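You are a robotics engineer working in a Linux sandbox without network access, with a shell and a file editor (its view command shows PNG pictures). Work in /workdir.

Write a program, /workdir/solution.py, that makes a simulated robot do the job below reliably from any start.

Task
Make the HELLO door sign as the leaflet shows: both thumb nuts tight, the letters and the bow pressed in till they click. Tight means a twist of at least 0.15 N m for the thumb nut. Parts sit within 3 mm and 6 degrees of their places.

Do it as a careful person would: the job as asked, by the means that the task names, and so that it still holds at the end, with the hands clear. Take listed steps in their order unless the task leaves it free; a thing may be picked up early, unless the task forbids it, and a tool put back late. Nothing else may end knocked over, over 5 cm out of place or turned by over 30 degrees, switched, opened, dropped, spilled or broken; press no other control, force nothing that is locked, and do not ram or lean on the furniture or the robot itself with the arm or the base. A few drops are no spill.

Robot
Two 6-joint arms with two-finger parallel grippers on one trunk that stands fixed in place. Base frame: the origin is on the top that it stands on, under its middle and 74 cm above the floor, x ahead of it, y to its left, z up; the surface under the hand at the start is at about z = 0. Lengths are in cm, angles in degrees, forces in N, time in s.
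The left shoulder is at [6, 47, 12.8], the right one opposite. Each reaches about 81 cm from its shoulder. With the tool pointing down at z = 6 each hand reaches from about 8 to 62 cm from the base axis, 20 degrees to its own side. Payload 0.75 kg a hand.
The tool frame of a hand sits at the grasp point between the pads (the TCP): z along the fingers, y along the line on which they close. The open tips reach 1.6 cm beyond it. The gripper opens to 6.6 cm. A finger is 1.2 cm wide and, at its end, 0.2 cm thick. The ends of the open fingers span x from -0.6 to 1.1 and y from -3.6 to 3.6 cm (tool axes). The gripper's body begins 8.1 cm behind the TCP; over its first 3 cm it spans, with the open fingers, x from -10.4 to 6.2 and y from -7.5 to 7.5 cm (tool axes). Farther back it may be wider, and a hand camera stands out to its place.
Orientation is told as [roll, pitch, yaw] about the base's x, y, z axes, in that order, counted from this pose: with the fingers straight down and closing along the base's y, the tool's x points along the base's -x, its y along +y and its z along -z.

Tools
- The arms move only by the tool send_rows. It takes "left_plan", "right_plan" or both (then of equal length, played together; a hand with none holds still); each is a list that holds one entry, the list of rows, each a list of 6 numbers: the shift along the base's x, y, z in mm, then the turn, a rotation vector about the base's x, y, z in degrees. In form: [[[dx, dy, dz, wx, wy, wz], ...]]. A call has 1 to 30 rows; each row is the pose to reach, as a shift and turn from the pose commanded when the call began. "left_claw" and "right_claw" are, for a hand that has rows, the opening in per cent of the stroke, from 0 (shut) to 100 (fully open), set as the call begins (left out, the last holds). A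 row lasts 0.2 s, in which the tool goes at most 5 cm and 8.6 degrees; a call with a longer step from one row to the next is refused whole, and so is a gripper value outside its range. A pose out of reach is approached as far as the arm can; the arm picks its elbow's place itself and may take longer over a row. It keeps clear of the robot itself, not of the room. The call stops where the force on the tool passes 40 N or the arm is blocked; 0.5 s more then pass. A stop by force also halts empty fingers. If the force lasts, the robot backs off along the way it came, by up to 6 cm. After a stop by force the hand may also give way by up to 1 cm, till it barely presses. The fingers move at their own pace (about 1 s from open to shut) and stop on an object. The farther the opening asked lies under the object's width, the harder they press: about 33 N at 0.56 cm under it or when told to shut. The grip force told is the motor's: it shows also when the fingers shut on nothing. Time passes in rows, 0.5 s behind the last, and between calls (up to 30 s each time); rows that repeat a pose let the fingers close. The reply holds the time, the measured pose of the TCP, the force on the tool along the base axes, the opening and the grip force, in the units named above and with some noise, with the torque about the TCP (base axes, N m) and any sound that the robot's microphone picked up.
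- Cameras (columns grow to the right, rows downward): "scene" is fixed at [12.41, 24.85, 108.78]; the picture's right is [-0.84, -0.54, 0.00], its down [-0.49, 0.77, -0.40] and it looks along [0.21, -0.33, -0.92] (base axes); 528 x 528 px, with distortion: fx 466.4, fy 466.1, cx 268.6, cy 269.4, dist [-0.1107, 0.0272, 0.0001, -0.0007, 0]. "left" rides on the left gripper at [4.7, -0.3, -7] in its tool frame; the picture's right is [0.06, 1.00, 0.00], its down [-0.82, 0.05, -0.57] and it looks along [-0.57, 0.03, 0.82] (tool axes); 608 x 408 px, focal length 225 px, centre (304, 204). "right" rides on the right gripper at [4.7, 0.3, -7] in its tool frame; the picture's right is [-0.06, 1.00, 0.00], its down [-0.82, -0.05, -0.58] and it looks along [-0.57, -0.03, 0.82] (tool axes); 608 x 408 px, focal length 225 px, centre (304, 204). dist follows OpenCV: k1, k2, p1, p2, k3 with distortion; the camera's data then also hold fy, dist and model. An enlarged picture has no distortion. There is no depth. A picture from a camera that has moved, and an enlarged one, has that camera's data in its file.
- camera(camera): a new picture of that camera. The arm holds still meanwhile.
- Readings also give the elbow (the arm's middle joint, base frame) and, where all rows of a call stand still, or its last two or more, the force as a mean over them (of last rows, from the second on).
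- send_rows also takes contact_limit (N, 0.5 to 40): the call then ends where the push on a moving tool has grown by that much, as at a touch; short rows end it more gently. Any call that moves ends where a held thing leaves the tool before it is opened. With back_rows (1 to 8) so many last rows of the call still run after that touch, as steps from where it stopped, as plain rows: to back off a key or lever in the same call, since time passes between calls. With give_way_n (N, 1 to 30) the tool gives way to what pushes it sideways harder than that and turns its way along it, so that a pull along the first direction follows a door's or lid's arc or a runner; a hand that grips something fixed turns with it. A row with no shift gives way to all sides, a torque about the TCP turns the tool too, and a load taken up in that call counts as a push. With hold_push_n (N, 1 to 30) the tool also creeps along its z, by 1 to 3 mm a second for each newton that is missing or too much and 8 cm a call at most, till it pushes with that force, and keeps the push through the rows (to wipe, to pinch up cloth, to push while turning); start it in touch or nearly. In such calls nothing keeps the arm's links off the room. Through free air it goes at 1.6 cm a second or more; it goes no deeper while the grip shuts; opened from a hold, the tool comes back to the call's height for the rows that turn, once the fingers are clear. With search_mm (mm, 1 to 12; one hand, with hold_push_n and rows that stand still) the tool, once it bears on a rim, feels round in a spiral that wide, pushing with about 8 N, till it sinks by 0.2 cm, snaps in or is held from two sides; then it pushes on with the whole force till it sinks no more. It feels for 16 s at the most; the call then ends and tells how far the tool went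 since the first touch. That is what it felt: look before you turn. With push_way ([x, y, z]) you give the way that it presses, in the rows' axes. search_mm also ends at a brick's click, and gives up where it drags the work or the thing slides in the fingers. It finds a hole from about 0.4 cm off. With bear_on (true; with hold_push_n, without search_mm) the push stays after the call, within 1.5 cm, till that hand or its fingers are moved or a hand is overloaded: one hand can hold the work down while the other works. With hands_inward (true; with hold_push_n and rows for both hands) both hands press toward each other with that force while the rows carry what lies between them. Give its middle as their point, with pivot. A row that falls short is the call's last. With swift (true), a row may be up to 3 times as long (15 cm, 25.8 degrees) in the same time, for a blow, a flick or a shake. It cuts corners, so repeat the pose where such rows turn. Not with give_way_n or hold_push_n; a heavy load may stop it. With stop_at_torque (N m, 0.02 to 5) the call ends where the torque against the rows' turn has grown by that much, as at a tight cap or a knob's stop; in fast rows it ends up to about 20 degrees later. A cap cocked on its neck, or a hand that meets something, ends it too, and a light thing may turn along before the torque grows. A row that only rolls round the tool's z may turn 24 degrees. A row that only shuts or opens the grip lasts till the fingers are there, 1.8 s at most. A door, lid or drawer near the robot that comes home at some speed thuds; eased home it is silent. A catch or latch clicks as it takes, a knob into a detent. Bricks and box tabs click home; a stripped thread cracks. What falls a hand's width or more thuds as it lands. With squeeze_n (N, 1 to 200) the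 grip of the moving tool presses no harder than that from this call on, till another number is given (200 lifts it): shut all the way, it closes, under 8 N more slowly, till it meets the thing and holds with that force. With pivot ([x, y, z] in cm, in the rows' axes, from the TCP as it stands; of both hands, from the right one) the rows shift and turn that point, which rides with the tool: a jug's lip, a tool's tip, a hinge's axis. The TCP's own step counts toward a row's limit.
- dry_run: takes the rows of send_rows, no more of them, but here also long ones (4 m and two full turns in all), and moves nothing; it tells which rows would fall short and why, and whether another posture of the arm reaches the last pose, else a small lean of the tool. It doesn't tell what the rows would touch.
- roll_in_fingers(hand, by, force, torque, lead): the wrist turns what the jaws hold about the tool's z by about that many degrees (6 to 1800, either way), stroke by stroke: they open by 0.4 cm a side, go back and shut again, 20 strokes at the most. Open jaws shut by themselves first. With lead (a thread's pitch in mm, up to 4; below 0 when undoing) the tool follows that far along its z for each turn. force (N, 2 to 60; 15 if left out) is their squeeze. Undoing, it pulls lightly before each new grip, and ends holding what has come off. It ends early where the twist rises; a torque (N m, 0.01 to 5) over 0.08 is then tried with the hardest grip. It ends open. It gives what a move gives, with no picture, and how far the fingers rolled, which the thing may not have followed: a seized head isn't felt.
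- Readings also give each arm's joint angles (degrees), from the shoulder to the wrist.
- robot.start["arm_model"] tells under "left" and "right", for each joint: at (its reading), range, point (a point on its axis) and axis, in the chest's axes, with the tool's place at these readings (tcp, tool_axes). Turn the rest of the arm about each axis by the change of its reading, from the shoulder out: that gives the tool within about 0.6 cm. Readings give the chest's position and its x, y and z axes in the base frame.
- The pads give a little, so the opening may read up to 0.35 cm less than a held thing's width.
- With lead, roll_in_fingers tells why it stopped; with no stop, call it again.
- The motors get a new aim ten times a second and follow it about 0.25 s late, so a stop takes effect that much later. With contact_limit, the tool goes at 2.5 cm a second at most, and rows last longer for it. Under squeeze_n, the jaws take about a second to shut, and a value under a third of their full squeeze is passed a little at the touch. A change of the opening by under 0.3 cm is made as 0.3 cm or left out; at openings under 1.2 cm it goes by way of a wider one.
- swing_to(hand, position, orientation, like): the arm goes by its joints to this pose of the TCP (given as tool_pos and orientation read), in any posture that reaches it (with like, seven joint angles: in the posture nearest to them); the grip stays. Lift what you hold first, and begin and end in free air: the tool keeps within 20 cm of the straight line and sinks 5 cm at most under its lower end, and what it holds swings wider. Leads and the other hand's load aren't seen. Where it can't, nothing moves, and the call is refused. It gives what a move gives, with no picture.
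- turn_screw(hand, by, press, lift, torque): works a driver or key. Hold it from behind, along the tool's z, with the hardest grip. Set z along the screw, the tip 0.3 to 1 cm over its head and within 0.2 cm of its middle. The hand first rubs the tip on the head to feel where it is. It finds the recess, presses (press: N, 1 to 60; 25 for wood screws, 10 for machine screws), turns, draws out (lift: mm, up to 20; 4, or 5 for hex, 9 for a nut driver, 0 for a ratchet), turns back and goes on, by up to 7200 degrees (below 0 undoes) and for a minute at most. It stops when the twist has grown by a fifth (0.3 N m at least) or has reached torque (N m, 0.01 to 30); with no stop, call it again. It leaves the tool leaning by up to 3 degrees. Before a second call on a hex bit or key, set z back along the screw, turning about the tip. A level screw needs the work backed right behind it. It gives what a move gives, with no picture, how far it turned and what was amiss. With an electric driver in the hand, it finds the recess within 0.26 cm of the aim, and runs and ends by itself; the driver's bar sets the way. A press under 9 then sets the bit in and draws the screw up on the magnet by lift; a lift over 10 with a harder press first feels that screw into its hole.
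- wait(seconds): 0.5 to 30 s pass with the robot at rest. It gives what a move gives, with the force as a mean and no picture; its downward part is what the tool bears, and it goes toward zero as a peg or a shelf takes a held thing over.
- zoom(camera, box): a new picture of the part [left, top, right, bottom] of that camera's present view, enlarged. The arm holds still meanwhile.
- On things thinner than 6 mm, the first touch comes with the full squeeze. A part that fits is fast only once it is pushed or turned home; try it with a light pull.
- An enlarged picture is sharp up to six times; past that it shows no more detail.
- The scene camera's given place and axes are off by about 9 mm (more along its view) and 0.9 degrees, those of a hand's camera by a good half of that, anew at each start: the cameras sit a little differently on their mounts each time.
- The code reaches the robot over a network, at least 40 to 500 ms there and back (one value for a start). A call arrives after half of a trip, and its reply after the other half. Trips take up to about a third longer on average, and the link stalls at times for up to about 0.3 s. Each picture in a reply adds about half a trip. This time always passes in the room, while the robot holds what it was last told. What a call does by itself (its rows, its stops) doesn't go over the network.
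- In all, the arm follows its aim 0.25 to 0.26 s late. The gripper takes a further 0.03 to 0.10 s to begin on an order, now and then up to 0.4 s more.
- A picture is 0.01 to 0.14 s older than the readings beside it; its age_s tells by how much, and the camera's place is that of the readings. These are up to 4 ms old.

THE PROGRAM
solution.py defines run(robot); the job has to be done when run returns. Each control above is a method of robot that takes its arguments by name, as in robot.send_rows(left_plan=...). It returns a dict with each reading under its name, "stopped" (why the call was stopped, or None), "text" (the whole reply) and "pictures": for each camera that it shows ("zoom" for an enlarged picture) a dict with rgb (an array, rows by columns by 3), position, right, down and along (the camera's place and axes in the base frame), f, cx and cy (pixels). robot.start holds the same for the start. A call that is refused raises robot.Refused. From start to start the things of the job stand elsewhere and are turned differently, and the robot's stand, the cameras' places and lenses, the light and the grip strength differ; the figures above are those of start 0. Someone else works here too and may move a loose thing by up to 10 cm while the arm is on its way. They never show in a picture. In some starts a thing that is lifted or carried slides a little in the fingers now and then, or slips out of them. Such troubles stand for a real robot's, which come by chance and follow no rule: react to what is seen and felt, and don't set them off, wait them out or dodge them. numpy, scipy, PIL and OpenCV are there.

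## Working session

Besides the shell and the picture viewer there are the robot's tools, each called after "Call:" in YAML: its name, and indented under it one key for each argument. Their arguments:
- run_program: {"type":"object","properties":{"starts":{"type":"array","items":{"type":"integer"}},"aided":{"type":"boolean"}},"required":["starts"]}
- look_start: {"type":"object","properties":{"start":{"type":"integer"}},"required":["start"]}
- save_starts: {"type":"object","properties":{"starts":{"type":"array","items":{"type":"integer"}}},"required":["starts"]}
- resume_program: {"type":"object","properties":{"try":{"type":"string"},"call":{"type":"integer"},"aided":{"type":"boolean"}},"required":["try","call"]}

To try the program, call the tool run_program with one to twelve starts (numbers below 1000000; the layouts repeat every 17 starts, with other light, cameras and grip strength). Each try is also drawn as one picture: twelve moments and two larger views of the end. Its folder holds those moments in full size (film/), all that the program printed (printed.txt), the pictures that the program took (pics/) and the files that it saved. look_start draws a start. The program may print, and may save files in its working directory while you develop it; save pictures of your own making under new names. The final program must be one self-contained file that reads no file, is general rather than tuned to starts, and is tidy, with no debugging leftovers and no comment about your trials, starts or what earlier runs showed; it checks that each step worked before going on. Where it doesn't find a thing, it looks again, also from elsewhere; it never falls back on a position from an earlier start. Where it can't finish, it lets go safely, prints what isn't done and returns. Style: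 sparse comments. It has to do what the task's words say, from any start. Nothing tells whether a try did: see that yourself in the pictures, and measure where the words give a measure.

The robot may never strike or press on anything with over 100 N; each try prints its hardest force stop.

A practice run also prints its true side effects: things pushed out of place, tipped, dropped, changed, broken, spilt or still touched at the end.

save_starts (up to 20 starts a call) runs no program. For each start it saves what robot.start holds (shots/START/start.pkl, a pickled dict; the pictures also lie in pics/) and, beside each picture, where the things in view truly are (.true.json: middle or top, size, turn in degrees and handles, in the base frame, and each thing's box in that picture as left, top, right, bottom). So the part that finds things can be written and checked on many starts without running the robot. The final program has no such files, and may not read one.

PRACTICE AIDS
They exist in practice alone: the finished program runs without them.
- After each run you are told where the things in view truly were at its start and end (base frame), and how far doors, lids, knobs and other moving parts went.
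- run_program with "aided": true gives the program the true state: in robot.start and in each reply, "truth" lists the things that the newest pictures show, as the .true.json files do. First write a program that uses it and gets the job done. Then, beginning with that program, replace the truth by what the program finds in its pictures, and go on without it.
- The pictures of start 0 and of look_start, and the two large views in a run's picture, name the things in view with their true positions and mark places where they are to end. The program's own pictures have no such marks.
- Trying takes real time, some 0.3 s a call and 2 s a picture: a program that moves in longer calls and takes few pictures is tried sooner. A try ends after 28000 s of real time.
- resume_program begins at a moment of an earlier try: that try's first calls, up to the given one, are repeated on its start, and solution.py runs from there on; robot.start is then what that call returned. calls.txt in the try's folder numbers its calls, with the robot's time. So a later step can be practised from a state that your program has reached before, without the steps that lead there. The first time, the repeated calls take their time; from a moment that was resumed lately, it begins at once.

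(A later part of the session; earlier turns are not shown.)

```bash
cd /workdir && cat src/a_geom.py src/b_vision.py src/c_shapes.py
```

```text
"""Builds the HELLO door sign: plank, thumb nuts, letters, leaf spray, bow.

Lengths are in cm, angles in radians unless named otherwise. Poses are 4 x 4 matrices.
"""
import copy
import re

import cv2
import numpy as np
from scipy.spatial.transform import Rotation

DEG = np.pi / 180
X, Y, Z = np.eye(3)


# ---------------------------------------------------------------- poses

def pose(t=(0, 0, 0), R=None):
    T = np.eye(4)
    T[:3, 3] = t
    if R is not None:
        T[:3, :3] = R
    return T


def rot(v):
    return cv2.Rodrigues(np.asarray(v, float))[0]


def rotvec(R):
    return Rotation.from_matrix(R[:3, :3]).as_rotvec()


def turn(v):
    return pose(R=rot(v))


def inv(T):
    return pose(-T[:3, :3].T @ T[:3, 3], T[:3, :3].T)


def apply(T, P):
    return np.asarray(P, float) @ T[:3, :3].T + T[:3, 3]


def step(v):
    return pose(v[:3], rot(v[3:]))


def gap(A, B):
    """B as seen from A: shift and rotation vector."""
    D = inv(A) @ B
    return np.r_[D[:3, 3], rotvec(D)]


def norm(v):
    return float(np.linalg.norm(v))


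def unit(v):
    return np.asarray(v, float) / norm(v)


def align(a, b):
    """The least rotation that takes direction a to b."""
    axis = np.cross(a, b)
    return rot(axis / max(norm(axis), 1e-9) * np.arctan2(norm(axis), np.dot(a, b)))


def heading(T):
    return np.arctan2(T[1, 0] - T[0, 1], T[0, 0] + T[1, 1])


def flat(x, y, z, yaw):
    return pose((x, y, z), rot(Z * yaw))


def lean(T):
    return np.arccos(np.clip(abs(T[2, 2]), 0, 1))


# ---------------------------------------------------------------- pictures and outline fitting

class Picture:
    def __init__(self, data):
        self.rgb = np.asarray(data["rgb"], np.float32)
        self.size = np.array(self.rgb.shape[1::-1])
        self.f = float(data["f"])
        self.centre = np.array([data["cx"], data["cy"]], float) - 0.5
        self.lens = np.array([[self.f, 0, self.centre[0]], [0, self.f, self.centre[1]], [0, 0, 1]])
        self.dist = np.array(data.get("dist", np.zeros(5)), float)
        if self.dist.any():
            self.rgb = cv2.undistort(self.rgb, self.lens, self.dist)
        axes = np.array([data["right"], data["down"], data["along"]], float).T
        self.given = pose(data["position"], Rotation.from_matrix(axes).as_matrix())
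        self.pose = self.given
        self.smooth = cv2.GaussianBlur(self.rgb, (0, 0), 0.7)
        self.hidden = np.zeros(self.rgb.shape[:2], np.uint8)

    def pixel(self, Q):
        return self.f * Q[..., :2] / np.maximum(Q[..., 2:], 0.3) + self.centre

    def project(self, P):
        return self.pixel(apply(inv(self.pose), P))

    def ray(self, uv):
        return unit(self.pose[:3, :3] @ np.r_[(np.asarray(uv) - self.centre) / self.f, 1])

    def on_level(self, uv, z):
        d, p = self.ray(uv), self.pose[:3, 3]
        return p + d * (z - p[2]) / d[2]

    def box_round(self, P):
        """The zoom box that holds these points, in the camera's raw picture."""
        Q = apply(inv(self.pose), P)
        uv = cv2.projectPoints(Q, np.zeros(3), np.zeros(3), self.lens, self.dist)[0][:, 0]
        half = self.size / 2 * np.clip((np.ptp(uv, axis=0) / self.size).max(), 1 / 6, 1)
        middle = np.clip((uv.min(0) + uv.max(0)) / 2, half, self.size - half)
        return [int(v) for v in np.r_[middle - half, middle + half]]

    def plan(self, at, half, cell):
        """What a camera in the same place would see of this square when looking straight down."""
        view = copy.copy(self)
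        view.size = (2 * np.ones(2) * half / cell).astype(int)
        view.pose, view.f = pose(self.pose[:3, 3], np.diag([1.0, -1, -1])), (self.pose[2, 3] - at[2]) / cell
        view.centre = np.zeros(2)
        view.centre = view.size / 2 - view.project(at)
        ij = np.dstack(np.meshgrid(*map(np.arange, view.size)))
        uv = self.project(apply(view.pose, np.dstack([(ij - view.centre) / view.f, np.ones(ij.shape[:2])])))
        blur = 0.4 * cell * self.f / norm(self.pose[:3, 3] - at)
        view.rgb = view.smooth = read(cv2.GaussianBlur(self.rgb, (0, 0), max(blur, 0.7)), uv)
        view.hidden = (~self.sees(uv, self.hidden, 1)).astype(np.uint8)
        return view

    def sees(self, uv, mask, margin=4):
        ok = np.all((uv > margin) & (uv < self.size - 1 - margin), axis=-1)
        ij = np.clip(uv, 0, self.size - 1).round().astype(int)
        return ok & (mask[ij[..., 1], ij[..., 0]] == 0)


def read(image, uv):
    uv = uv.astype(np.float32)
    return cv2.remap(image, uv[..., 0], uv[..., 1], cv2.INTER_LINEAR, borderMode=cv2.BORDER_REPLICATE)


class Shape:
    """Flat faces (each a list of rings) whose outline shows as a step in the tint given (None: in any)."""

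    def __init__(self, faces, tint, sheets=(), lines=None, weight=1.0):
        self.tint, self.weight = tint and np.array(tint, np.float32), weight
        self.faces = [[np.asarray(r, float) for r in f] for f in list(faces) + list(sheets)]
        self.two_sided = np.arange(len(self.faces)) >= len(faces)
        self.lines = None if lines is None else np.asarray(lines, float)
        rings = [r for f in self.faces for r in f]
        self.a = np.concatenate(rings)
        self.b = np.concatenate([np.roll(r, -1, 0) for r in rings])
        self.owner = np.concatenate([[i] * sum(map(len, f)) for i, f in enumerate(self.faces)])
        self.normal = np.array([np.cross(f[0], np.roll(f[0], -1, 0)).sum(0) for f in self.faces])
        self.anchor = np.array([f[0].mean(0) for f in self.faces])
        middles = np.round((self.a + self.b) * 500)
        self.edge_id = np.unique(middles, axis=0, return_inverse=True)[1].ravel()
        self.middle = (self.a.min(0) + self.a.max(0)) / 2

    def facing(self, T):
        eye = inv(T)[:3, 3]
        return self.two_sided | (((eye - self.anchor) * self.normal).sum(1) > 0)

    def draw(self, mask, pic, T):
        T = inv(pic.pose) @ T
        for face, front in zip(self.faces, self.facing(T)):
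            if front:
                rings = [np.clip(pic.pixel(apply(T, r)), -8000, 8000) for r in face]
                cv2.fillPoly(mask, [(r * 8).astype(np.int32) for r in rings], 1, shift=3)
        return mask

    @staticmethod
    def spread(pic, T, a, b, spacing):
        """Points along the segments: in the shape's frame, in the picture, and the normals there."""
        n = np.ceil(np.linalg.norm(b - a, axis=1) / 1.5).astype(int)
        i = np.repeat(np.arange(len(a)), n)
        d = (b - a)[i] / n[i, None]
        a = a[i] + d * (np.arange(len(i)) - np.repeat(np.cumsum(n) - n, n))[:, None]
        qa, qb = apply(T, a), apply(T, a + d)
        ua, ub = pic.pixel(qa), pic.pixel(qb)
        length = np.linalg.norm(ub - ua, axis=1)
        near = np.all((np.maximum(ua, ub) > 0) & (np.minimum(ua, ub) < pic.size), axis=1)
        use = near & (np.minimum(qa[:, 2], qb[:, 2]) > 1)
        n = np.where(use, np.floor(length / spacing + np.arange(len(a)) * 0.618 % 1), 0).astype(int)
        i = np.repeat(np.arange(len(a)), n)
        s = (np.arange(len(i)) - np.repeat(np.cumsum(n) - n, n) + 0.5) / n[i]
        P = a[i] + d[i] * s[:, None]
        along = (ub - ua)[i] / length[i, None]
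        return P, pic.pixel(apply(T, P)), along[:, ::-1] * (1, -1)

    def outline(self, pic, T, mask, spacing):
        front = self.facing(T)[self.owner]
        first = np.flatnonzero(front)[np.unique(self.edge_id[front], return_index=True)[1]]
        P, uv, n = self.spread(pic, T, self.a[first], self.b[first], spacing)
        keep = pic.sees(uv, mask)
        P, uv, n = P[keep], uv[keep], n[keep]
        if not len(P):
            return P, uv, n
        a = pic.pixel(apply(T, self.a[front])).astype(np.float32)
        b = pic.pixel(apply(T, self.b[front])).astype(np.float32)
        starts = np.flatnonzero(np.diff(self.owner[front], prepend=-1))
        probe = np.r_[uv + 0.05 * n, uv - 0.05 * n].astype(np.float32)
        px, py = probe[:, :1], probe[:, 1:]
        rise = b[:, 1] - a[:, 1]
        slope = (b[:, 0] - a[:, 0]) / np.where(rise == 0, 1, rise)
        crossed = ((a[:, 1] > py) != (b[:, 1] > py)) & (px < a[:, 0] + (py - a[:, 1]) * slope)
        plus, minus = np.logical_xor.reduceat(crossed, starts, axis=1).any(1).reshape(2, -1)
        keep = plus != minus
        return P[keep], uv[keep], (n * np.where(plus, -1, 1)[:, None])[keep]


def profiles(pic, uv, n, reach):
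    t = np.arange(-reach - 4, reach + 5.0)
    line = uv[:, None] + t[None, :, None] * n[:, None]
    side = (n[:, ::-1] * (1, -1))[:, None] * 1.5
    colour = (read(pic.smooth, line) + read(pic.smooth, line + side) + read(pic.smooth, line - side)) / 3
    return t, line, colour


def peaks(response, sharp, t, least):
    """The three best peaks of each row: where they lie, and how much each counts."""
    inner = response[:, 1:-1]
    top = np.where((inner > response[:, :-2]) & (inner >= response[:, 2:]), inner, 0)
    k = np.argsort(-top, axis=1)[:, :3]
    rows = np.arange(len(top))[:, None]
    strength = top[rows, k]
    k = k + 1
    lo, mid, hi = (sharp[rows, k + d] for d in (-1, 0, 1))
    fine = np.clip((hi - lo) / (2 * np.maximum(2 * mid - lo - hi, 0.3 * np.abs(hi - lo) + 1e-6)), -1, 1)
    return t[k] + fine, np.where(strength > least, strength / (strength + 3 * least), 0)


def find_steps(pic, mask, uv, n, reach, tint):
    t, line, colour = profiles(pic, uv, n, reach)
    level = np.log(colour + 10)
    drop = (level[:, :-4] + level[:, 1:-3] - level[:, 3:-1] - level[:, 4:]) / 2
    response = np.linalg.norm(drop, axis=2) / 3 if tint is None else drop @ tint
    sharp = np.linalg.norm(colour[:, 1:-3] - colour[:, 3:-1], axis=2)
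    seen = pic.sees(line, mask, 0)
    return peaks(response * (seen[:, :-4] & seen[:, 4:]), sharp, t[2:-2], 0.04)


def find_lines(pic, mask, uv, n, reach):
    t, line, colour = profiles(pic, uv, n, reach + 2)
    level = np.log(colour.mean(2) + 10)
    core = (level[:, 3:-5] + 2 * level[:, 4:-4] + level[:, 5:-3]) / 4
    response = np.minimum(level[:, :-8], level[:, 8:]) - core
    seen = pic.sees(line, mask, 0)
    return peaks(response * (seen[:, :-8] & seen[:, 8:]), -core, t[4:-4], 0.015)


class Sight:
    """One shape in one picture; `covers` lists (shape, pose) pairs that may hide it."""

    def __init__(self, pic, shape, covers=(), offset=None):
        self.pic, self.shape = pic, shape
        self.offset = np.eye(4) if offset is None else offset
        self.mask = pic.hidden
        if covers:
            mask = np.zeros_like(pic.hidden)
            for other, T in covers:
                other.draw(mask, pic, T)
            self.mask = pic.hidden | cv2.dilate(mask, np.ones((7, 7), np.uint8))

    def measure(self, T, reach, spacing):
        pic, shape = self.pic, self.shape
        T = inv(pic.pose) @ T @ self.offset
        parts = []
        P, uv, n = shape.outline(pic, T, self.mask, spacing)
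        if len(P):
            parts.append((P, uv, n) + find_steps(pic, self.mask, uv, n, reach, shape.tint))
        if shape.lines is not None:
            P, uv, n = shape.spread(pic, T, shape.lines[:, 0], shape.lines[:, 1], spacing)
            keep = pic.sees(uv, self.mask)
            P, uv, n = P[keep], uv[keep], n[keep]
            if len(P):
                parts.append((P, uv, n) + find_lines(pic, self.mask, uv, n, reach))
        if not parts:
            return 0
        P, uv, self.n, self.found, self.strength = (np.concatenate(x) for x in zip(*parts))
        self.P = apply(self.offset, P)
        self.found = self.found + (uv * self.n).sum(1)[:, None]
        return len(P)

    def residuals(self, T, scale):
        """Misses in pixels, their weights, and their change with a step of the pose."""
        T = inv(self.pic.pose) @ T
        Q = apply(T, self.P)
        miss = self.found - (self.pic.pixel(Q) * self.n).sum(1)[:, None]
        weight = self.strength / (1 + (miss / scale) ** 2) ** 2
        rows, best = np.arange(len(Q)), weight.argmax(1)
        g = np.c_[self.n, -(self.n * Q[:, :2]).sum(1) / Q[:, 2]] * (self.pic.f / Q[:, 2:])
        g = g @ T[:3, :3]
        return miss[rows, best], weight[rows, best], np.c_[g, np.cross(self.P, g)]


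class Fit:
    """A pose, the share of the outline found there, and the uncertainty (cm, rad; own axes)."""

    def __init__(self, T, share=0.0, count=0, info=None):
        self.T, self.share, self.count = T, share, count
        self.sd = np.full(6, 9.0) if info is None else np.sqrt(np.diag(np.linalg.inv(info)))


def fit(sights, T, sd, reaches=(12, 6, 3, 3), prior=None, spacing=5):
    """Moves pose T until the outlines lie on the edges seen; sd tells how far the prior may be off."""
    prior = T if prior is None else prior
    firm = np.diag(1 / np.asarray(sd, float) ** 2)
    for reach in reaches:
        seen = [s for s in sights if s.measure(T, reach, spacing * (1.6 if reach > 4 else 1))]
        if not seen:
            return Fit(T)
        for scale in np.maximum(reach * np.array([0.8, 0.6, 0.45, 0.35]), 1.2):
            info, pull = firm.copy(), firm @ gap(T, prior)
            misses = []
            for s in seen:
                miss, weight, J = s.residuals(T, scale)
                misses.append(np.where(weight > 0, np.abs(miss), 99))
                weight = weight * s.shape.weight / scale ** 2
                info += J.T @ (J * weight[:, None])
                pull += J.T @ (weight * miss)
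            T = T @ step(np.linalg.solve(info, pull))
    misses = np.concatenate(misses)
    return Fit(T, float(np.mean(1 / (1 + (misses / 1.8) ** 4))), len(misses), info)


def slide(sights, T, span, turns=(0,), keep=1):
    """The poses near T, shifted across the view by up to span and turned about z, that suit the picture best."""
    pic = sights[0].pic
    centre = sights[0].shape.middle
    depth = apply(inv(pic.pose) @ T, centre)[2]
    reach = span * pic.f / depth
    shrink = max(1.0, reach / 22)
    small = cv2.resize(pic.rgb, None, fx=1 / shrink, fy=1 / shrink, interpolation=cv2.INTER_AREA)
    small = np.log(cv2.GaussianBlur(small, (0, 0), 1.0) + 10)
    cover = cv2.resize(sights[0].mask.astype(np.float32), small.shape[1::-1], interpolation=cv2.INTER_AREA)
    clear = cv2.dilate(cover, np.ones((5, 5), np.uint8)) < 0.1
    slopes = []
    for s in sights:
        level = small @ s.shape.tint
        g = np.dstack([cv2.Sobel(level, cv2.CV_32F, 1, 0), cv2.Sobel(level, cv2.CV_32F, 0, 1)]) * clear[..., None]
        slopes.append(np.pad(g / (np.linalg.norm(g, axis=2, keepdims=True) + 0.25), ((1, 1), (1, 1), (0, 0))))
    axis = np.arange(-round(reach / shrink), round(reach / shrink) + 1)
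    shifts = np.stack(np.meshgrid(axis, axis), -1).reshape(-1, 2)
    found = []
    for angle in turns:
        U = T @ pose(centre) @ turn(Z * angle) @ pose(-centre)
        score, count = np.zeros(len(shifts)), 1
        for s, g in zip(sights, slopes):
            _, uv, n = s.shape.outline(pic, inv(pic.pose) @ U @ s.offset, np.zeros_like(s.mask), max(6, 2 * shrink))
            if len(uv):
                seen = read(g, (uv[None] + 0.5) / shrink + 0.5 + shifts[:, None])
                score += (np.maximum(-(seen * n).sum(2), 0) ** 2).sum(1)
                count += len(uv)
        best = score.argmax()
        move = pic.pose[:3, :3] @ np.r_[shifts[best] * shrink * depth / pic.f, 0]
        found.append((score[best] / count, pose(move) @ U))
    return [U for _, U in sorted(found, key=lambda f: -f[0])[:keep]]


# ---------------------------------------------------------------- the parts (x reads along the sign, y up the sign)

PINK, BROWN, WHITE = (0.6, -1.2, 0.6), (0.8, -1.3, 0.3), (-0.3, 0.1, 0.6)
GREEN, YELLOW, DARK = (-1.1, 0.9, 0.0), (0.45, 0.35, -0.8), (-0.3, -0.3, -0.1)
WOOD = (0.3, 0.0, -0.7)


def level_ring(ring, z):
    return np.c_[ring, np.full(len(ring), z)]


def walls(lower, upper):
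    return [[[lower[i - 1], lower[i], upper[i], upper[i - 1]]] for i in range(len(lower))]


def prism(ring, z0, z1, holes=()):
    """Faces of an upright prism; ring and holes run anticlockwise."""
    rings = [np.array(ring, float)] + [np.array(h, float)[::-1] for h in holes]
    faces = [[level_ring(r, z1) for r in rings], [level_ring(r[::-1], z0) for r in rings]]
    for r in rings:
        faces += walls(level_ring(r, z0), level_ring(r, z1))
    return faces


def lathe(profile, sides, at=(0, 0)):
    """Faces of a turned body, from (radius, z) pairs going up."""
    rings = [level_ring(circle(r, sides) + at, z) for r, z in profile]
    faces = [[rings[-1]], [rings[0][::-1]]]
    for lower, upper in zip(rings, rings[1:]):
        faces += walls(lower, upper)
    return faces


def circle(radius, sides):
    a = np.arange(sides) * 2 * np.pi / sides
    return radius * np.c_[np.cos(a), np.sin(a)]


def box(w, h, cut=0.0):
    w, h = w / 2, h / 2
    half = [(w - cut, -h), (w, cut - h), (w, h - cut), (w - cut, h)] if cut else [(w, -h), (w, h)]
    return np.r_[half, -np.array(half)]


def grown(ring, by):
    ring = np.array(ring, float)
    d = np.roll(ring, -1, 0) - ring
    n = d[:, ::-1] * (1, -1) / np.linalg.norm(d, axis=1)[:, None]
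    before = np.roll(n, 1, 0)
    return ring + by * (n + before) / (1 + (n * before).sum(1))[:, None]


def strip(a, b):
    return [[[a[i], a[i + 1], b[i + 1], b[i]]] for i in range(len(a) - 1)]


def mirrored(sheets, axis):
    return sheets + [[np.array(f[0]) * (1 - 2 * axis)] for f in sheets]


BOARD_TOP, ROUND_TOP, ROUND_RADIUS = 0.9, 2.1, 15.4
STUD_X, STUD_Y, STUD_TOP, PEG_Y, PEG_TOP = 13.1, -2.0, 2.1, 8.5, 1.8
PLANK_TOP, POCKET_DEPTH, LETTER_PITCH, LETTER_TOP = 1.2, 0.44, 4.2, 1.7
NUT_TOP, HUB_TOP, BOW_TOP, BOW_SEAT = 2.2, 1.55, 3.72, 0.22

H_HALF = np.array([(-1.8, -2.2), (-0.75, -2.2), (-0.75, -0.525), (0.75, -0.525), (0.75, -2.2), (1.8, -2.2)])
E_HALF = np.array([(-1.8, -2.2), (1.8, -2.2), (1.8, -1.3), (-0.75, -1.3), (-0.75, -0.45), (1.3, -0.45)])
GLYPHS = {"H": np.r_[H_HALF, -H_HALF],
          "E": np.r_[E_HALF, E_HALF[::-1] * (1, -1)],
          "L": np.array([(-1.8, -2.2), (1.8, -2.2), (1.8, -1.15), (-0.75, -1.15), (-0.75, 2.2), (-1.8, 2.2)]),
          "O": box(3.6, 4.4, 0.9)}


def letter_shape(name):
    return Shape(prism(GLYPHS[name], 0, LETTER_TOP, [box(1.5, 2.3, 0.3)] if name == "O" else []), PINK)


PLANK_SIDE = np.c_[np.linspace(-14.8, 14.8, 9), np.full(9, -2.9)]
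SLAB = Shape(prism(np.r_[PLANK_SIDE, -PLANK_SIDE], 0, PLANK_TOP), BROWN)


def plank_shape():
    ring = np.r_[PLANK_SIDE, -PLANK_SIDE]
    pockets = [(grown(GLYPHS[name], 0.06) + ((i - 2) * LETTER_PITCH, 0))[::-1] for i, name in enumerate("HELLO")]
    faces = [[level_ring(r, PLANK_TOP) for r in [ring] + pockets]]
    faces += walls(level_ring(ring, 0), level_ring(ring, PLANK_TOP))
    for r in pockets:
        faces += walls(level_ring(r, PLANK_TOP - POCKET_DEPTH), level_ring(r, PLANK_TOP))
    return Shape(faces, BROWN)


def leaf_shape():
    half = np.array([(0, 0), (0.156, 0.213), (0.447, 0.329), (0.747, 0.246), (1, 0)])
    blade = np.r_[half, half[-2:0:-1] * (1, -1)]
    leaves = [[np.c_[3 * blade @ rot(Z * angle)[:2, :2].T + (x, 0), 0.5 + 0.12 * blade[:, 0]]]
              for x, angle in ((6.42, 0), (5.63, 0.741), (3.81, 0.941), (1.87, 1.1))]
    stem = [[level_ring(box(14, 0.3), 0.5)]]
    sheets = stem + mirrored(leaves[:1] + mirrored(leaves[1:], Y), X)
    return Shape(prism(box(2.55, 2.55), 0, HUB_TOP, [box(1.47, 1.47)]), GREEN, sheets)


def bow_shape():
    """The origin is at the tip of the pin."""
    rings = [level_ring(box(1.69 - inset, 1.9 - inset, 0.28), z)
             for inset, z in ((0.32, 1.92), (0, 2.13), (0, 3.51), (0.32, BOW_TOP))]
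    knot = [[rings[-1]], [rings[0][::-1]]] + sum((walls(a, b) for a, b in zip(rings, rings[1:])), [])
    x = np.array([0.6, 2.53, 3.57, 4.23, 4.6, 4.37, 3.62, 2.57, 0.6])
    z = np.array([2.81, 3.6, 3.84, 3.6, 2.99, 2.19, 1.87, 2.12, 2.93])
    loop = strip(np.c_[x, -0.515 - 0.1835 * x, z], np.c_[x, 0.442 + 0.379 * x, z])
    inner = [(0.1, -0.8, 2.6), (0.46, -2, 2.24), (0.9, -3.2, 2.4), (1.38, -4.49, 2.44)]
    outer = [(0.83, -0.6, 2.61), (1.69, -1.7, 2.25), (2.52, -2.7, 2.35), (3.37, -3.74, 2.45)]
    tail = strip(inner[:3], outer[:3]) + [[inner[2:] + [(2.36, -3.56, 2.31)] + outer[:1:-1]]]
    return Shape(knot, YELLOW, mirrored(loop + tail, X))


def nut_shape():
    return Shape(lathe([(0.8, 0), (1.28, 0.35), (1.28, 1.76), (0.89, NUT_TOP)], 16), YELLOW)


def knurl_shapes():
    """The nut from close by: its outline, and those of its cone and its top."""
    star = circle(1, 48) * np.tile([1, 0.95], 24)[:, None]
    foot, neck, top = (level_ring(star * r, z) for r, z in ((1.3, 0.35), (1.3, 1.76), (0.9, NUT_TOP)))
    cone = [[top]] + walls(neck, top)
    return [Shape(faces, None) for faces in (cone + walls(foot, neck), cone, [[top]])]


def round_shapes():
    grooves = [[(side * (np.sqrt(ROUND_RADIUS ** 2 - y * y) - 0.7), y, 0) for side in (-1, 1)]
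               for y in (11.5, 7, 2.5, -6.5, -11)]
    stud = [(0.26, 0), (0.26, STUD_TOP - 0.12), (0.17, STUD_TOP)]
    return (Shape([[level_ring(circle(ROUND_RADIUS, 96), 0)]], WHITE, lines=grooves),
            Shape(lathe(stud, 12, (-STUD_X, STUD_Y)) + lathe(stud, 12, (STUD_X, STUD_Y)), DARK),
            Shape(prism(box(1.35, 1.35) + (0, PEG_Y), 0, PEG_TOP), WOOD))


BLADE = np.array([(-2.3, 0.607, -4.4), (-0.128, 0, 1.6), (0.858, 0, 1.6), (0.858, 0.174, 1.6), (1.81, 2.435, -3.3),
                  (1.77, 9, -3.45), (-2.3, 9, -4.4)])
KNUCKLE = np.array([(-2.3, 0.6, -4.4), (3.08, 0.45, -5.22), (3.08, 9, -5.22), (-2.3, 9, -4.4)])
PALM = np.array([(-2.3, -9, -4.4), (-2.3, 9, -4.4), (-2.3, 9, -8), (-2.3, -9, -8)])


def finger_shape(opening, whole=False):
    sheets = mirrored([[ring + Y * opening / 2] for ring in ([BLADE, KNUCKLE] if whole else [BLADE])], Y)
    return Shape([], DARK, sheets + ([[PALM]] if whole else []))


DISC, STUDS, PEG = round_shapes()
SHAPES = {"plank": plank_shape(), "nut": nut_shape(), "leaf": leaf_shape(), "bow": bow_shape(),
          **{name: letter_shape(name) for name in GLYPHS}}
CLOSE = {"plank": [SHAPES["plank"]], "nut": knurl_shapes(), "bow": [SHAPES["bow"]],
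         **{name: [SHAPES[name], Shape(SHAPES[name].faces[:1], None, weight=0.5)] for name in ("leaf", *GLYPHS)}}
BOARD = Shape(prism(box(94, 37) + (0, 0.5), -9, BOARD_TOP - ROUND_TOP - 0.3), WOOD)
STUD_END = Shape(lathe([(0.25, PLANK_TOP), (0.25, STUD_TOP - 0.1), (0.17, STUD_TOP)], 12), None)
PEG_END = Shape([[level_ring(box(1.35, 1.35) + (0, PEG_Y), PEG_TOP)]], None)
PEG_CLOSE = {"leaf": [PEG, PEG_END], "bow": [PEG_END, Shape([[level_ring(box(0.56, 0.56) + (0, PEG_Y), PEG_TOP)]], None)]}
```

```bash
cd /workdir && cat build.py dbg.py devj.py ed.py x_resume.py summ.py g_t4.py; ls
```

```text
"""python3 build.py [test file | final]"""
import sys,glob
mode=sys.argv[1] if len(sys.argv)>1 else 'dev'
src=''.join(open(f).read() for f in sorted(glob.glob('/workdir/src/*.py')))
if mode=='final': src=''.join(l for l in src.splitlines(True) if not l.rstrip().endswith('#dbg'))
else:
    src+=open('/workdir/dbg.py').read()
    if mode!='dev': src+='\n\n'+open(mode).read()
    if len(sys.argv)>2:
        import base64; src+='\n_CP=%r\n'%base64.b64encode(open(sys.argv[2],'rb').read())
    src+='\n\n_run = run\n\n\ndef run(robot):\n    _run(Logged(robot))\n'
compile(src,'solution.py','exec'); open('/workdir/solution.py','w').write(src)


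import pickle as _pickle
np.set_printoptions(precision=2, suppress=True, linewidth=200)
_D = dict(n=0, t=0.0, k=0, truth={})
_logf, _tracef = open("log.txt", "w"), open("trace.pkl", "wb")


def log(*a):
    print(f"[{_D['n']} {_D['t']:.0f}s]", *[round(x, 2) if isinstance(x, float) else x for x in a], file=_logf, flush=True)


def trace(*a):
    _pickle.dump((_D["n"],) + a, _tracef); _tracef.flush()


def show(sights, T, name=""):
    pic = sights[0].pic
    im = pic.rgb.astype(np.uint8).copy()
    im[sights[0].mask > 0, 2] = 110
    for s in sights:
        if not s.measure(T, 3, 5):
            continue
        miss, w, J = s.residuals(T, 1.2)
        for p, m, ww in zip(pic.project(apply(T, s.P)), miss, w):
            c = (0, 255, 0) if ww > 0 and abs(m) < 1 else (0, 200, 255) if ww > 0 and abs(m) < 2 else (255, 0, 0)
            cv2.circle(im, tuple((p * 8).astype(int)), 8, c, -1, cv2.LINE_AA, 3)
    _D["k"] += 1
    cv2.imwrite(f"o{_D['n']:04d}_{_D['k']:03d}{name}.jpg", im[..., ::-1])


def keep(pic, tag, **more):
    _D["k"] += 1
    d = {k: v for k, v in pic.__dict__.items() if k != "smooth" and not k.startswith("_")}
    d["rgb"] = pic.rgb.astype(np.uint8)
    _pickle.dump((d, more), open(f"k{_D['n']:04d}_{_D['k']:03d}_{tag}.pkl", "wb"))


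class Logged:
    def __init__(s, r):
        s._r = r; s.start = r.start; s.Refused = r.Refused
        s._f = open("log.pkl", "wb"); s._put("start", {}, r.start)

    def _put(s, name, kw, r):
        r = dict(r)
        r["pictures"] = {c: {k: v for k, v in p.items() if k != "rgb"} for c, p in r.get("pictures", {}).items()}
        _D["t"] = r.get("time", _D["t"])
        if "truth" in r:
            _D["truth"] = r["truth"]
        _pickle.dump((name, kw, r), s._f); s._f.flush()

    def __getattr__(s, name):
        def f(**kw):
            _D["n"] += 1
            r = getattr(s._r, name)(**kw); s._put(name, kw, r)
            extra = [l for l in r.get("text", "").split("\n") if l and not l.startswith(("time", "left_", "right_", "chest", "right joints allow", "left joints allow", "stops so far"))]
            if extra and name not in ("camera", "zoom"):
                log("  <" + name + ">", " | ".join(extra)[:300])
            return r
        return f


def _freeze(x):
    if isinstance(x, (Job, Arm, Part, Picture)):
        return {"__c": type(x).__name__, **{k: _freeze(v) for k, v in x.__dict__.items() if k not in ("robot", "rgb", "smooth", "hidden")}}
    if isinstance(x, list):
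        return [_freeze(v) for v in x]
    if isinstance(x, dict):
        return {k: _freeze(v) for k, v in x.items()}
    return x


def _thaw(x, robot):
    if isinstance(x, dict) and "__c" in x:
        o = object.__new__(globals()[x["__c"]])
        o.__dict__.update({k: _thaw(v, robot) for k, v in x.items() if k != "__c"})
        if x["__c"] in ("Job", "Arm"):
            o.robot = robot
        return o
    if isinstance(x, list):
        return [_thaw(v, robot) for v in x]
    if isinstance(x, dict):
        return {k: _thaw(v, robot) for k, v in x.items()}
    return x


def checkpoint(job, tag, **more):
    log("checkpoint", tag)
    _pickle.dump((_D["n"], _freeze(job), more), open(f"cp_{tag}.pkl", "wb"))


def restore(robot):
    import base64
    n, job, more = _pickle.loads(base64.b64decode(_CP))
    _D["n"] = n
    return _thaw(job, robot), more


def truth(robot, camera="scene"):
    r = robot.camera(camera=camera)
    log("truth", [(t["name"][:10], t["centre"], t["yaw"], t["tilt"]) for t in r.get("truth", []) if "board" not in t["name"]])


def G6(A, B):
    return gap(A, B) / ([1] * 3 + [DEG] * 3)
from devv import *
def log(*a): pass
def show(*a): pass
def keep(*a,**k): pass
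def trace(*a): pass
def checkpoint(*a,**k): pass
def G6(A,B): return gap(A,B)/([1]*3+[DEG]*3)
for _f in sorted(glob.glob('/workdir/src/[f-z]*.py')): exec(compile(open(_f).read(),_f,'exec'))
_s=open('/workdir/dbg.py').read(); exec(_s[_s.index('def _thaw'):_s.index('def checkpoint')])
def cp(f):
    n,job,more=pickle.load(open(f,'rb')); return _thaw(job,None),more
def sub(f,a,b,n=1):
    f='/workdir/src/'+f if '/' not in f else f
    s=open(f).read(); assert s.count(a)>=1,(f,a)
    if n==1: assert s.count(a)==1,(f,a,s.count(a))
    open(f,'w').write(s.replace(a,b))
def run(robot):
    job, more = restore(robot)
    job.failed = getattr(job, "failed", [])
    try:
        for name, seat, finish in job.steps()[len(job.placed):len(job.placed) + STEPS]:
            job.install(name, seat, finish)
        print("done")
    except (Trouble, robot.Refused) as trouble:
        print(f"Stopped: {trouble}.")
    job.leave()
STEPS = 1
import sys,glob,re,collections
for d in sorted(glob.glob(f'runs/{sys.argv[1]}_start*'),key=lambda d:int(d.split('start')[1])):
    try: L=open(d+'/log.txt').read().split('\n')
    except FileNotFoundError: print(d,open(d+'/printed.txt').read().strip()[:100]); continue
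    c=lambda s:sum(s in l for l in L)
    ent=[(l.split()[3],int(l.split()[4])) for l in L if ' ENTERED ' in l]
    print(d[5:],L[-2].split(']')[0]+']','slip',[l.split()[-1] for l in L if ' SLIP ' in l],'picks',c('gripped'),'insp',c('] inspect'),'staged',c('] staged'),'felt',c('] felt'),'retry',[e for e in ent if e[1]],'survey',c('survey'),'reach',c('out of reach, approached as far as the arm can:'),'fstop',c('force on the tool'),'thud',c('thud'),'|',open(d+'/printed.txt').read().strip()[:80])
from devj import *
import sys
d,side=sys.argv[1],sys.argv[2]
j,m=cp(f'runs/{d}/cp_step1.pkl')
a=getattr(j,side); a.__dict__.pop('shoulder',None)
F=open(f'runs/{d}/log.pkl','rb'); R=[]
while True:
    try: R.append(pickle.load(F))
    except EOFError: break
for n in sum((list(range(*map(int,s.split('-')))) for s in sys.argv[3:]),[]):
    if R[n][0]!='send_rows' or side+'_plan' not in R[n][1]: print(n,R[n][0]); continue
    a.note(R[n][2]); kw=R[n][1]; print(n,len(kw[side+'_plan'][0]),'%4s'%str(kw.get(side+'_claw',''))[:4],'%3s'%kw.get('squeeze_n',''),'o',a.opening,R[n][2][side+'_finger_force'],a.tool[:3,3].round(2),'q5 %.1f'%(a.q[5]/DEG),'tw %.2f'%a.twist(),'F',(a.tool[:3,:3].T@a.force).round(0),'S' if R[n][2]['stopped'] else '')
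an1.py
an10.py
an11.py
an2.py
an3.py
an4.py
an5.py
an6.py
an7.py
an8.py
an9.py
build.py
dbg.py
dev.py
devj.py
devv.py
dry.png
ed.py
exp_lib.py
exp_log.py
g_bow.py
g_bow0.py
g_col.py
g_det.py
g_dry.py
g_dry2.py
g_dry3.py
g_dry4.py
g_enter.py
g_finger.py
g_plank.py
g_rest.py
g_round.py
g_squash.py
g_t1.py
g_t2.py
g_t3.py
g_t4.py
g_t5.py
good_026.py
good_029.py
ident.py
m.png
mont.py
p1.py
p2.py
pics
runs
shots
solution.py
src
src_v2
src_v3
src_v4
start0
summ.py
t1.py
v
x1.py
x10.py
x11.py
x12.py
x13.py
x2.py
x3.py
x4.py
x5.py
x6.py
x7.py
x8.py
x9.py
x_resume.py
```

```bash
cd /workdir && cp -r src src_v5 && grep -n "round\|mouth\|survey\|ENTERED\|SLIP\|PECK\|seated" runs/030_start44/log.txt | sed -n 12,70p | cut -c1-190
```

```text
38:[78 147s] round 1.0 165 [-0.   -0.16  0.09 -0.01 -0.05 -0.06] [0.01 0.02 0.03 0.13 0.16 0.1 ]
40:[79 147s] mouth 0.77 32 [-0.05  0.05  0.   -0.    0.   -0.  ] [0.01 0.01 0.03 0.11 0.11 0.11]
45:[86 157s] PECK nut 0.14 [ 36.49 -24.  ] [-1.7 -1.3  2. ]
46:[86 157s] ENTERED nut 0 [-0.05 -0.02  0.76  0.08  0.19  0.38]
48:[93 167s] seated? nut 0.94 342 [ 0.08  0.17  0.74 -0.94 -0.21  6.98]
50:[104 195s] seated? nut 0.91 336 [ 0.02 -0.13  0.62 -0.41  0.87 -7.36]
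52:[114 218s] seated? nut 0.91 337 [-0.02 -0.01  0.55 -0.35  0.87 -6.93]
54:[124 245s] seated? nut 0.9 336 [ 0.07 -0.08  0.43 -0.44  0.84 -7.21]
56:[135 274s] seated? nut 0.94 336 [-0.03 -0.17  0.38 -0.26  0.98  5.02]
58:[145 300s] seated? nut 0.92 340 [-0.02  0.02  0.32 -0.26  0.96  3.42]
60:[155 324s] seated? nut 0.94 337 [ 0.01 -0.04  0.21 -0.27  0.96  0.99]
67:[169 348s] seated? nut 0.86 308 [-0.09  0.22  0.16 -0.64 -0.8  -2.14]
80:[203 419s] round 0.88 122 [ 0.    0.   -0.05 -0.03 -0.01  0.52] [0.3  0.03 0.05 0.16 0.17 0.18]
82:[204 419s] mouth 0.29 32 [-0.   -0.04  0.    0.    0.   -0.  ] [0.02 0.02 0.03 0.11 0.11 0.11]
87:[214 433s] PECK nut -0.04 [36.22  2.04] [-2.6  3.6 -0.9]
88:[215 435s] PECK nut -0.04 [36.21  2.03] [ 1.2 -1.3  6.7]
89:[218 438s] round 0.87 122 [ 0.    0.01 -0.01  0.   -0.   -0.  ] [0.3  0.03 0.05 0.16 0.17 0.18]
91:[219 438s] mouth 0.35 31 [-0.   -0.06 -0.   -0.    0.   -0.  ] [0.02 0.01 0.03 0.11 0.11 0.11]
96:[224 445s] PECK nut -0.01 [36.19  2.15] [-4.9  8.2 -2.2]
97:[225 447s] PECK nut -0.01 [36.19  2.15] [-5.5  6.9  0.2]
98:[228 450s] round 0.87 119 [-0.    0.01 -0.01  0.01 -0.    0.03] [0.3  0.03 0.05 0.16 0.17 0.18]
100:[229 450s] mouth 0.32 30 [ 0.04 -0.05  0.   -0.   -0.   -0.  ] [0.03 0.02 0.03 0.11 0.11 0.11]
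105:[236 460s] PECK nut -0.02 [36.18  2.1 ] [-5.5  8.5 -1.3]
106:[237 462s] PECK nut -0.01 [36.26  2.05] [ 1.1 -3.3  7.1]
107:[240 465s] round 0.86 118 [ 0.    0.01 -0.    0.01 -0.   -0.01] [0.3  0.03 0.05 0.16 0.17 0.18]
109:[241 465s] mouth 0.33 33 [-0.02 -0.03  0.    0.    0.   -0.  ] [0.02 0.01 0.03 0.11 0.11 0.11]
114:[250 478s] PECK nut -0.0 [36.27  2.07] [-1.7  0.8  2. ]
115:[251 480s] PECK nut -0.0 [36.28  2.06] [ 1.  -1.4  6.8]
116:[254 483s] round 0.86 121 [ 0.    0.    0.    0.01  0.   -0.  ] [0.3  0.03 0.05 0.16 0.17 0.18]
118:[255 483s] mouth 0.34 27 [-0.05 -0.05  0.    0.    0.   -0.  ] [0.02 0.02 0.03 0.11 0.11 0.11]
123:[261 491s] PECK nut -0.02 [36.2   2.02] [ 0.5 -0.5  1.2]
124:[262 493s] PECK nut -0.04 [36.28  1.96] [ 1.8 -3.3  6.8]
125:[265 497s] round 0.87 120 [ 0.    0.01  0.02  0.03  0.01 -0.01] [0.3  0.03 0.05 0.16 0.17 0.18]
127:[266 497s] mouth 0.31 30 [ 0.03 -0.07  0.    0.    0.   -0.  ] [0.02 0.02 0.03 0.11 0.11 0.11]
132:[276 510s] PECK nut -0.04 [36.3   2.08] [-2.   2.5 -0.2]
133:[277 512s] PECK nut -0.04 [36.29  2.07] [-1.8  1.3  4.7]
141:[298 555s] round 0.87 121 [ 0.   -0.02 -0.02 -0.01 -0.01  0.02] [0.3  0.03 0.05 0.16 0.17 0.18]
143:[299 555s] mouth 0.3 31 [ 0.   -0.08  0.   -0.   -0.   -0.  ] [0.02 0.02 0.03 0.11 0.11 0.11]
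148:[308 567s] PECK nut -0.04 [36.19  2.08] [-6.8  8.9 -3. ]
149:[309 569s] PECK nut -0.03 [36.17  2.11] [-5.6  8.7  0.3]
150:[312 573s] round 0.87 119 [ 0.    0.02  0.01  0.02  0.   -0.05] [0.3  0.03 0.05 0.16 0.17 0.17]
152:[313 573s] mouth 0.3 31 [ 0.05 -0.02  0.    0.    0.    0.  ] [0.03 0.02 0.03 0.11 0.11 0.11]
157:[319 581s] PECK nut -0.2 [36.27  2.08] [-6.7 11.3 -1. ]
158:[320 582s] PECK nut -0.02 [36.23  2.1 ] [-2.4  4.1  3. ]
159:[323 586s] round 0.87 120 [ 0.   -0.01 -0.    0.01 -0.    0.04] [0.3  0.03 0.05 0.16 0.17 0.18]
161:[324 586s] mouth 0.29 32 [ 0.02 -0.06  0.    0.   -0.    0.  ] [0.02 0.01 0.03 0.11 0.11 0.11]
166:[330 594s] PECK nut -0.04 [36.23  2.08] [-5.1  8.  -2.5]
167:[331 596s] PECK nut -0.03 [36.31  1.99] [-2.1  1.2  2.6]
168:[334 599s] round 0.86 120 [ 0.   -0.02 -0.01  0.   -0.   -0.01] [0.3  0.03 0.05 0.16 0.17 0.18]
170:[335 599s] mouth 0.32 32 [-0.01 -0.04  0.    0.    0.   -0.  ] [0.03 0.01 0.03 0.11 0.11 0.11]
175:[342 609s] PECK nut -0.05 [36.29  2.07] [-2.4  4.1  0.6]
176:[343 611s] PECK nut -0.02 [36.36  2.03] [-3.3  6.9  1.8]
177:[346 615s] round 0.85 122 [ 0.    0.03  0.01  0.02  0.   -0.01] [0.3  0.03 0.05 0.16 0.17 0.18]
179:[347 615s] mouth 0.29 35 [ 0.   -0.06  0.    0.    0.   -0.  ] [0.02 0.02 0.03 0.11 0.11 0.11]
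184:[356 627s] PECK nut -0.04 [36.12  1.99] [-6.   7.  -2.1]
185:[357 629s] PECK nut -0.04 [36.14  1.97] [-4.3  5.3  3.8]
186:[360 632s] round 0.87 120 [0.   0.   0.01 0.02 0.   0.01] [0.3  0.03 0.05 0.16 0.17 0.17]
188:[361 632s] mouth 0.24 29 [0.03 0.01 0.   0.   0.   0.  ] [0.04 0.03 0.03 0.11 0.11 0.11]
193:[368 642s] PECK nut -0.05 [36.32  2.18] [-7.5 10.2 -2. ]
```

```bash
cd /workdir && awk -F'[][ ]' '$2>=205 && $2<=300' runs/030_start29/log.txt | cut -c1-190
```

```text
[208 444s] at grasp [-0.08  0.04 -0.04 -0.05 -0.2   0.03]
[209 446s] gripped 2.46 [-0.07 -0.   -0.04  0.15 -0.2  -0.07]
[210 448s] checkpoint held2
[214 456s] round 0.96 141 [ 0.33  0.23 -0.03 -0.03 -0.04  2.84] [0.03 0.02 0.04 0.16 0.17 0.14]
[215 456s] in hand nut 0.89 169 [ 0.08  0.   -0.09  0.33 -0.37  0.69] [0.43 0.3  0.43]
[215 456s] mouth 0.77 29 [ 0.01 -0.04 -0.   -0.01 -0.    0.  ] [0.01 0.01 0.03 0.11 0.11 0.11]
[215 456s] sign 0.97 493 [-0.06 -0.08 -0.01  0.07 -0.    0.13] [0.01 0.01 0.02 0.09 0.1  0.07]
[218 460s] in hand nut 0.89 257 [-0.   -0.01  0.03 -0.11 -0.24 -0.74] [0.25 0.16 0.25]
[219 460s] sign 0.94 761 [-0.04 -0.12 -0.05  0.23 -0.03  0.19] [0.01 0.01 0.02 0.08 0.09 0.07]
[219 460s] HOVER nut [ 0.02 -0.04 -0.03  0.    0.    0.06]
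[220 463s] PECK nut 0.1 [34.17  0.13] [-4.4  4.9 -2.9]
[221 465s] PECK nut 0.11 [34.17  0.12] [-2.1  0.5  5.5]
[224 469s] round 0.95 164 [-0.3  -0.09  0.   -0.04  0.    0.11] [0.02 0.02 0.03 0.16 0.17 0.14]
[225 469s] in hand nut 0.96 180 [-0.09  0.03 -0.03  1.08 -1.35 -8.13] [0.34 0.25 0.37]
[225 469s] mouth 0.77 30 [-0.06 -0.02  0.   -0.   -0.    0.  ] [0.01 0.01 0.03 0.11 0.11 0.11]
[225 469s] sign 0.96 526 [-0.04 -0.09 -0.03  0.07 -0.    0.07] [0.01 0.01 0.02 0.09 0.1  0.07]
[228 473s] in hand nut 0.86 234 [-0.02 -0.02  0.06 -0.51  0.16 -0.59] [0.25 0.18 0.23]
[229 473s] sign 0.96 740 [-0.01 -0.12  0.02  0.23  0.08  0.03] [0.01 0.01 0.02 0.08 0.09 0.08]
[229 473s] HOVER nut [ 0.02 -0.04  0.05  0.    0.   -0.04]
[234 482s] PECK nut 0.09 [34.    0.31] [ 2.9 -3.7  1.8]
[235 484s] PECK nut 0.08 [33.99  0.31] [-4.   6.2  0.9]
[238 488s] round 0.99 157 [-0.18  0.01  0.   -0.1   0.01 -0.1 ] [0.02 0.02 0.03 0.14 0.16 0.15]
[239 488s] in hand nut 0.9 175 [ 0.02  0.05 -0.09  1.3  -1.38  0.48] [0.42 0.31 0.44]
[239 488s] mouth 0.74 29 [-0.06 -0.    0.    0.   -0.    0.  ] [0.01 0.01 0.03 0.11 0.11 0.11]
[239 488s] sign 0.97 474 [-0.03 -0.07 -0.    0.08  0.05  0.03] [0.01 0.01 0.02 0.09 0.1  0.09]
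[242 492s] in hand nut 0.86 244 [-0.01 -0.02  0.04 -0.31 -0.3  -0.92] [0.25 0.19 0.25]
[243 492s] sign 0.97 733 [-0.03 -0.08  0.02  0.23  0.07  0.03] [0.01 0.01 0.02 0.08 0.09 0.07]
[243 492s] HOVER nut [ 0.   -0.01  0.02  0.    0.   -0.  ]
[245 496s] PECK nut 0.04 [33.95  0.57] [-2.1  3.1  0.3]
[246 498s] PECK nut 0.04 [33.95  0.57] [-3.5  5.9  2.3]
[249 502s] round 0.08 158 [-0.12 -0.16  0.01  0.    0.   -0.15] [0.07 0.11 0.09 0.17 0.17 0.68]
[249 502s] round 0.85 175 [-1.23  0.58  0.03 -0.13 -0.01 -3.73] [0.02 0.02 0.03 0.14 0.17 0.18]
[250 502s] in hand nut 0.87 243 [ 0.    0.01 -0.07  1.01 -1.93 -1.57] [0.25 0.18 0.23]
[250 502s] mouth 0.76 34 [ 0.05 -0.09  0.   -0.    0.    0.  ] [0.01 0.01 0.03 0.11 0.11 0.11]
[250 502s] sign 0.91 605 [-0.04 -0.08 -0.01  0.12  0.07  0.05] [0.01 0.01 0.02 0.09 0.1  0.09]
[253 506s] in hand nut 0.85 241 [-0.    0.    0.01 -0.07 -0.14 -0.01] [0.24 0.17 0.23]
[254 506s] sign 0.97 703 [-0.03 -0.07  0.02  0.23  0.11  0.07] [0.01 0.01 0.02 0.08 0.09 0.07]
[254 506s] HOVER nut [0.   0.01 0.03 0.   0.   0.02]
[255 509s] PECK nut 0.08 [35.35  1.99] [-2.   0.7  1.2]
[256 510s] PECK nut 0.08 [35.36  1.99] [-6.4  8.2 -1.4]
[259 514s] round 0.48 157 [-0.02 -0.01  0.02 -0.07  0.02  0.15] [0.02 0.02 0.03 0.14 0.16 0.15]
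[259 514s] round 0.48 157 [-0.02 -0.01  0.01 -0.04  0.03  0.12] [0.02 0.02 0.04 0.15 0.16 0.16]
[263 521s] survey 0.94 [ 37.16 -11.02   2.  ] -90.39
[267 532s] round 0.95 161 [ 0.03  0.08 -0.01 -0.13  0.03 -0.15] [0.02 0.02 0.03 0.13 0.15 0.12]
[268 532s] in hand nut 0.91 176 [-0.05  0.    0.02  0.93 -1.66 -1.81] [0.35 0.26 0.35]
[271 538s] in hand nut 0.88 79 [-0.   -0.02  0.05 -1.25 -0.52 -3.24] [1.12 0.9  1.05]
[274 544s] staged [ 0.04 -0.11 -0.21  0.42  0.01  0.07]
[279 552s] inspect nut [28.9  -3.66  3.4 ] [('nut', 0.9, array([29.01, -3.6 ,  3.41]), 7)]
[281 556s] pre-grasp nut 0.1 0.93 [-0.24 -0.07 -0.09 -1.92  5.42  3.5 ] 1.0 3.3 [0. 0. 0.]
[283 560s] at grasp [ 0.04  0.05 -0.08  0.13  0.16 -0.19]
[284 562s] gripped 2.46 [-0.03  0.03 -0.13  0.13 -0.05 -0.09]
[285 564s] checkpoint held2
[289 570s] round 0.46 151 [-0.01 -0.03 -0.01 -0.    0.   -0.04] [0.03 0.02 0.04 0.17 0.17 0.16]
[289 570s] round 0.19 221 [-1.41 -3.92 -1.41 -0.   -0.    0.03] [0.07 0.06 0.1  0.17 0.17 0.28]
[293 576s] survey 0.95 [ 37.13 -11.01   2.1 ] -90.39
[297 587s] round 0.71 144 [ 0.01  0.07 -0.03 -0.03  0.   -0.16] [0.03 0.02 0.04 0.16 0.17 0.15]
[298 587s] in hand nut 0.9 183 [ 0.02  0.01 -0.07  0.4  -0.45  0.49] [0.38 0.26 0.38]
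[298 587s] mouth 0.74 30 [-0.02 -0.01  0.    0.   -0.   -0.  ] [0.01 0.01 0.03 0.11 0.11 0.11]
[298 587s] sign 0.84 522 [-0.02 -0.09 -0.05  0.06 -0.01  0.03] [0.01 0.01 0.02 0.1  0.11 0.08]
```

```bash
cd /workdir && for d in runs/029_start* runs/030_start*; do echo -n "$(basename $d): "; grep "PECK nut\|ENTERED nut" $d/log.txt | head -24 | awk '{ if ($3=="PECK") printf "%s ", $5; else printf "| " }'; echo; done; python3 g_t4.py 030_start29 left 216-258
```

```text
029_start17: 0.26 | 0.3 | 
029_start18: 0.17 | 0.29 | 
029_start19: 0.12 0.17 | 0.23 | 
029_start20: 0.2 | 0.18 | 
029_start21: -0.04 0.08 0.08 0.28 | -0.04 0.31 | 
029_start22: 0.21 | 0.26 | 
029_start23: 0.19 | 0.1 0.19 | 
029_start24: 0.18 | 0.32 | 
029_start25: -0.03 0.04 0.38 | 0.2 | 
029_start27: 0.16 | 0.2 | 
029_start28: 0.2 | 0.25 | 
029_start32: 0.24 | 0.2 | 
030_start26: 0.18 | 0.12 0.12 0.08 0.08 0.09 0.1 -0.08 0.03 0.15 | 
030_start29: 0.23 | 0.1 0.11 0.09 0.08 0.04 0.04 0.08 0.08 0.19 | 
030_start30: 0.06 0.1 0.09 0.14 | 0.2 | 
030_start31: 0.1 0.18 | 0.22 | 
030_start33: 0.06 0.14 | 0.07 0.15 | 
030_start36: 0.19 | 0.21 | 
030_start38: 0.27 | 0.22 | 
030_start40: 0.12 0.15 | 0.16 | 
030_start42: 0.2 | -0.14 -0.13 0.16 | 
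030_start44: 0.14 | -0.04 -0.04 -0.01 -0.01 -0.02 -0.01 -0.0 -0.0 -0.02 -0.04 -0.04 -0.04 -0.04 -0.03 -0.2 -0.02 -0.04 -0.03 -0.05 -0.02 -0.04 -0.04 
030_start45: 0.14 | 0.28 | 
030_start49: 0.2 | 0.3 | 
216 5          o 2.46 31.3 [34.3   0.17  7.39] q5 -89.8 tw 0.00 F [-1. -9. -1.] 
217 5          o 2.46 30.9 [34.2   0.12  6.84] q5 -89.7 tw 0.08 F [ 0. -7. -0.] 
218 zoom
219 camera
220 6          o 2.4 31.5 [34.23  0.19  6.15] q5 -89.5 tw -0.00 F [1. 7. 3.] 
221 6          o 2.4 30.8 [34.23  0.18  6.14] q5 -89.6 tw 0.03 F [ 2.  2. -5.] 
222 5          o 2.4 31.4 [34.14  0.24  7.64] q5 -89.4 tw 0.04 F [1. 5. 2.] 
223 6          o 2.4 31.2 [36.69  1.9   7.82] q5 -87.2 tw 0.02 F [1. 9. 2.] 
224 camera
225 zoom
226 5          o 2.4 31.1 [34.23  0.59  7.41] q5 -97.5 tw -0.02 F [ 0. -4.  1.] 
227 5          o 2.4 30.8 [34.07  0.48  6.78] q5 -97.8 tw 0.01 F [ 2. -9. -0.] 
228 zoom
229 camera
230 5          o 2.4 30.7 [34.07  0.64  6.84] q5 -98.1 tw 0.01 F [-2.  8.  4.] 
231 4          o 2.4 31.2 [34.23  0.45  6.89] q5 -98.1 tw 0.03 F [  1. -10.  -0.] 
232 4          o 2.4 31.2 [34.21  0.49  6.86] q5 -98.1 tw 0.03 F [ 0. -7.  0.] 
233 4          o 2.4 30.4 [34.18  0.53  6.81] q5 -98.1 tw -0.02 F [-1.  3.  2.] 
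234 6          o 2.43 31.0 [34.15  0.51  6.22] q5 -98.1 tw 0.03 F [ 0. -5. -2.] 
235 6          o 2.43 30.5 [34.15  0.51  6.22] q5 -98.1 tw 0.05 F [-1.  7. -1.] 
236 5          o 2.43 31.0 [34.2   0.46  7.62] q5 -98.2 tw 0.03 F [ 0. -3.  0.] 
237 6          o 2.43 31.4 [36.44  2.69  7.6 ] q5 -94.7 tw -0.00 F [-0.  4.  2.] 
238 camera
239 zoom
240 5          o 2.43 31.0 [34.15  0.84  7.51] q5 -96.6 tw 0.00 F [-0.  2.  2.] 
241 5          o 2.43 31.1 [34.24  0.8   6.83] q5 -96.4 tw -0.01 F [-2.  5.  2.] 
242 zoom
243 camera
244 4          o 2.43 30.9 [34.21  0.79  6.9 ] q5 -96.4 tw -0.02 F [-2.  8.  2.] 
245 6          o 2.43 31.1 [34.14  0.78  6.27] q5 -96.4 tw -0.02 F [-0.  4. -0.] 
246 6          o 2.43 31.1 [34.14  0.78  6.27] q5 -96.4 tw -0.03 F [-1.  7. -3.] 
247 5          o 2.43 31.0 [34.06  0.82  6.76] q5 -96.5 tw 0.02 F [-1.  3. 12.] 
248 6          o 2.43 30.9 [36.46  2.88  7.61] q5 -93.8 tw 0.02 F [ 1. -3.  0.] 
249 camera
250 zoom
251 4          o 2.43 30.9 [35.77  2.35  7.46] q5 -91.1 tw -0.05 F [-1. -0.  2.] 
252 5          o 2.43 31.1 [35.73  2.28  6.9 ] q5 -91.2 tw 0.01 F [0. 5. 2.] 
253 zoom
254 camera
255 6          o 2.43 31.0 [35.61  2.26  6.32] q5 -91.1 tw 0.01 F [ 1.  2. -1.] 
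256 6          o 2.43 31.0 [35.62  2.26  6.32] q5 -91.0 tw 0.02 F [-0. 10.  1.] 
257 5          o 2.43 31.4 [35.58  2.12  7.65] q5 -91.4 tw -0.02 F [ 1. -1.  2.] 
```

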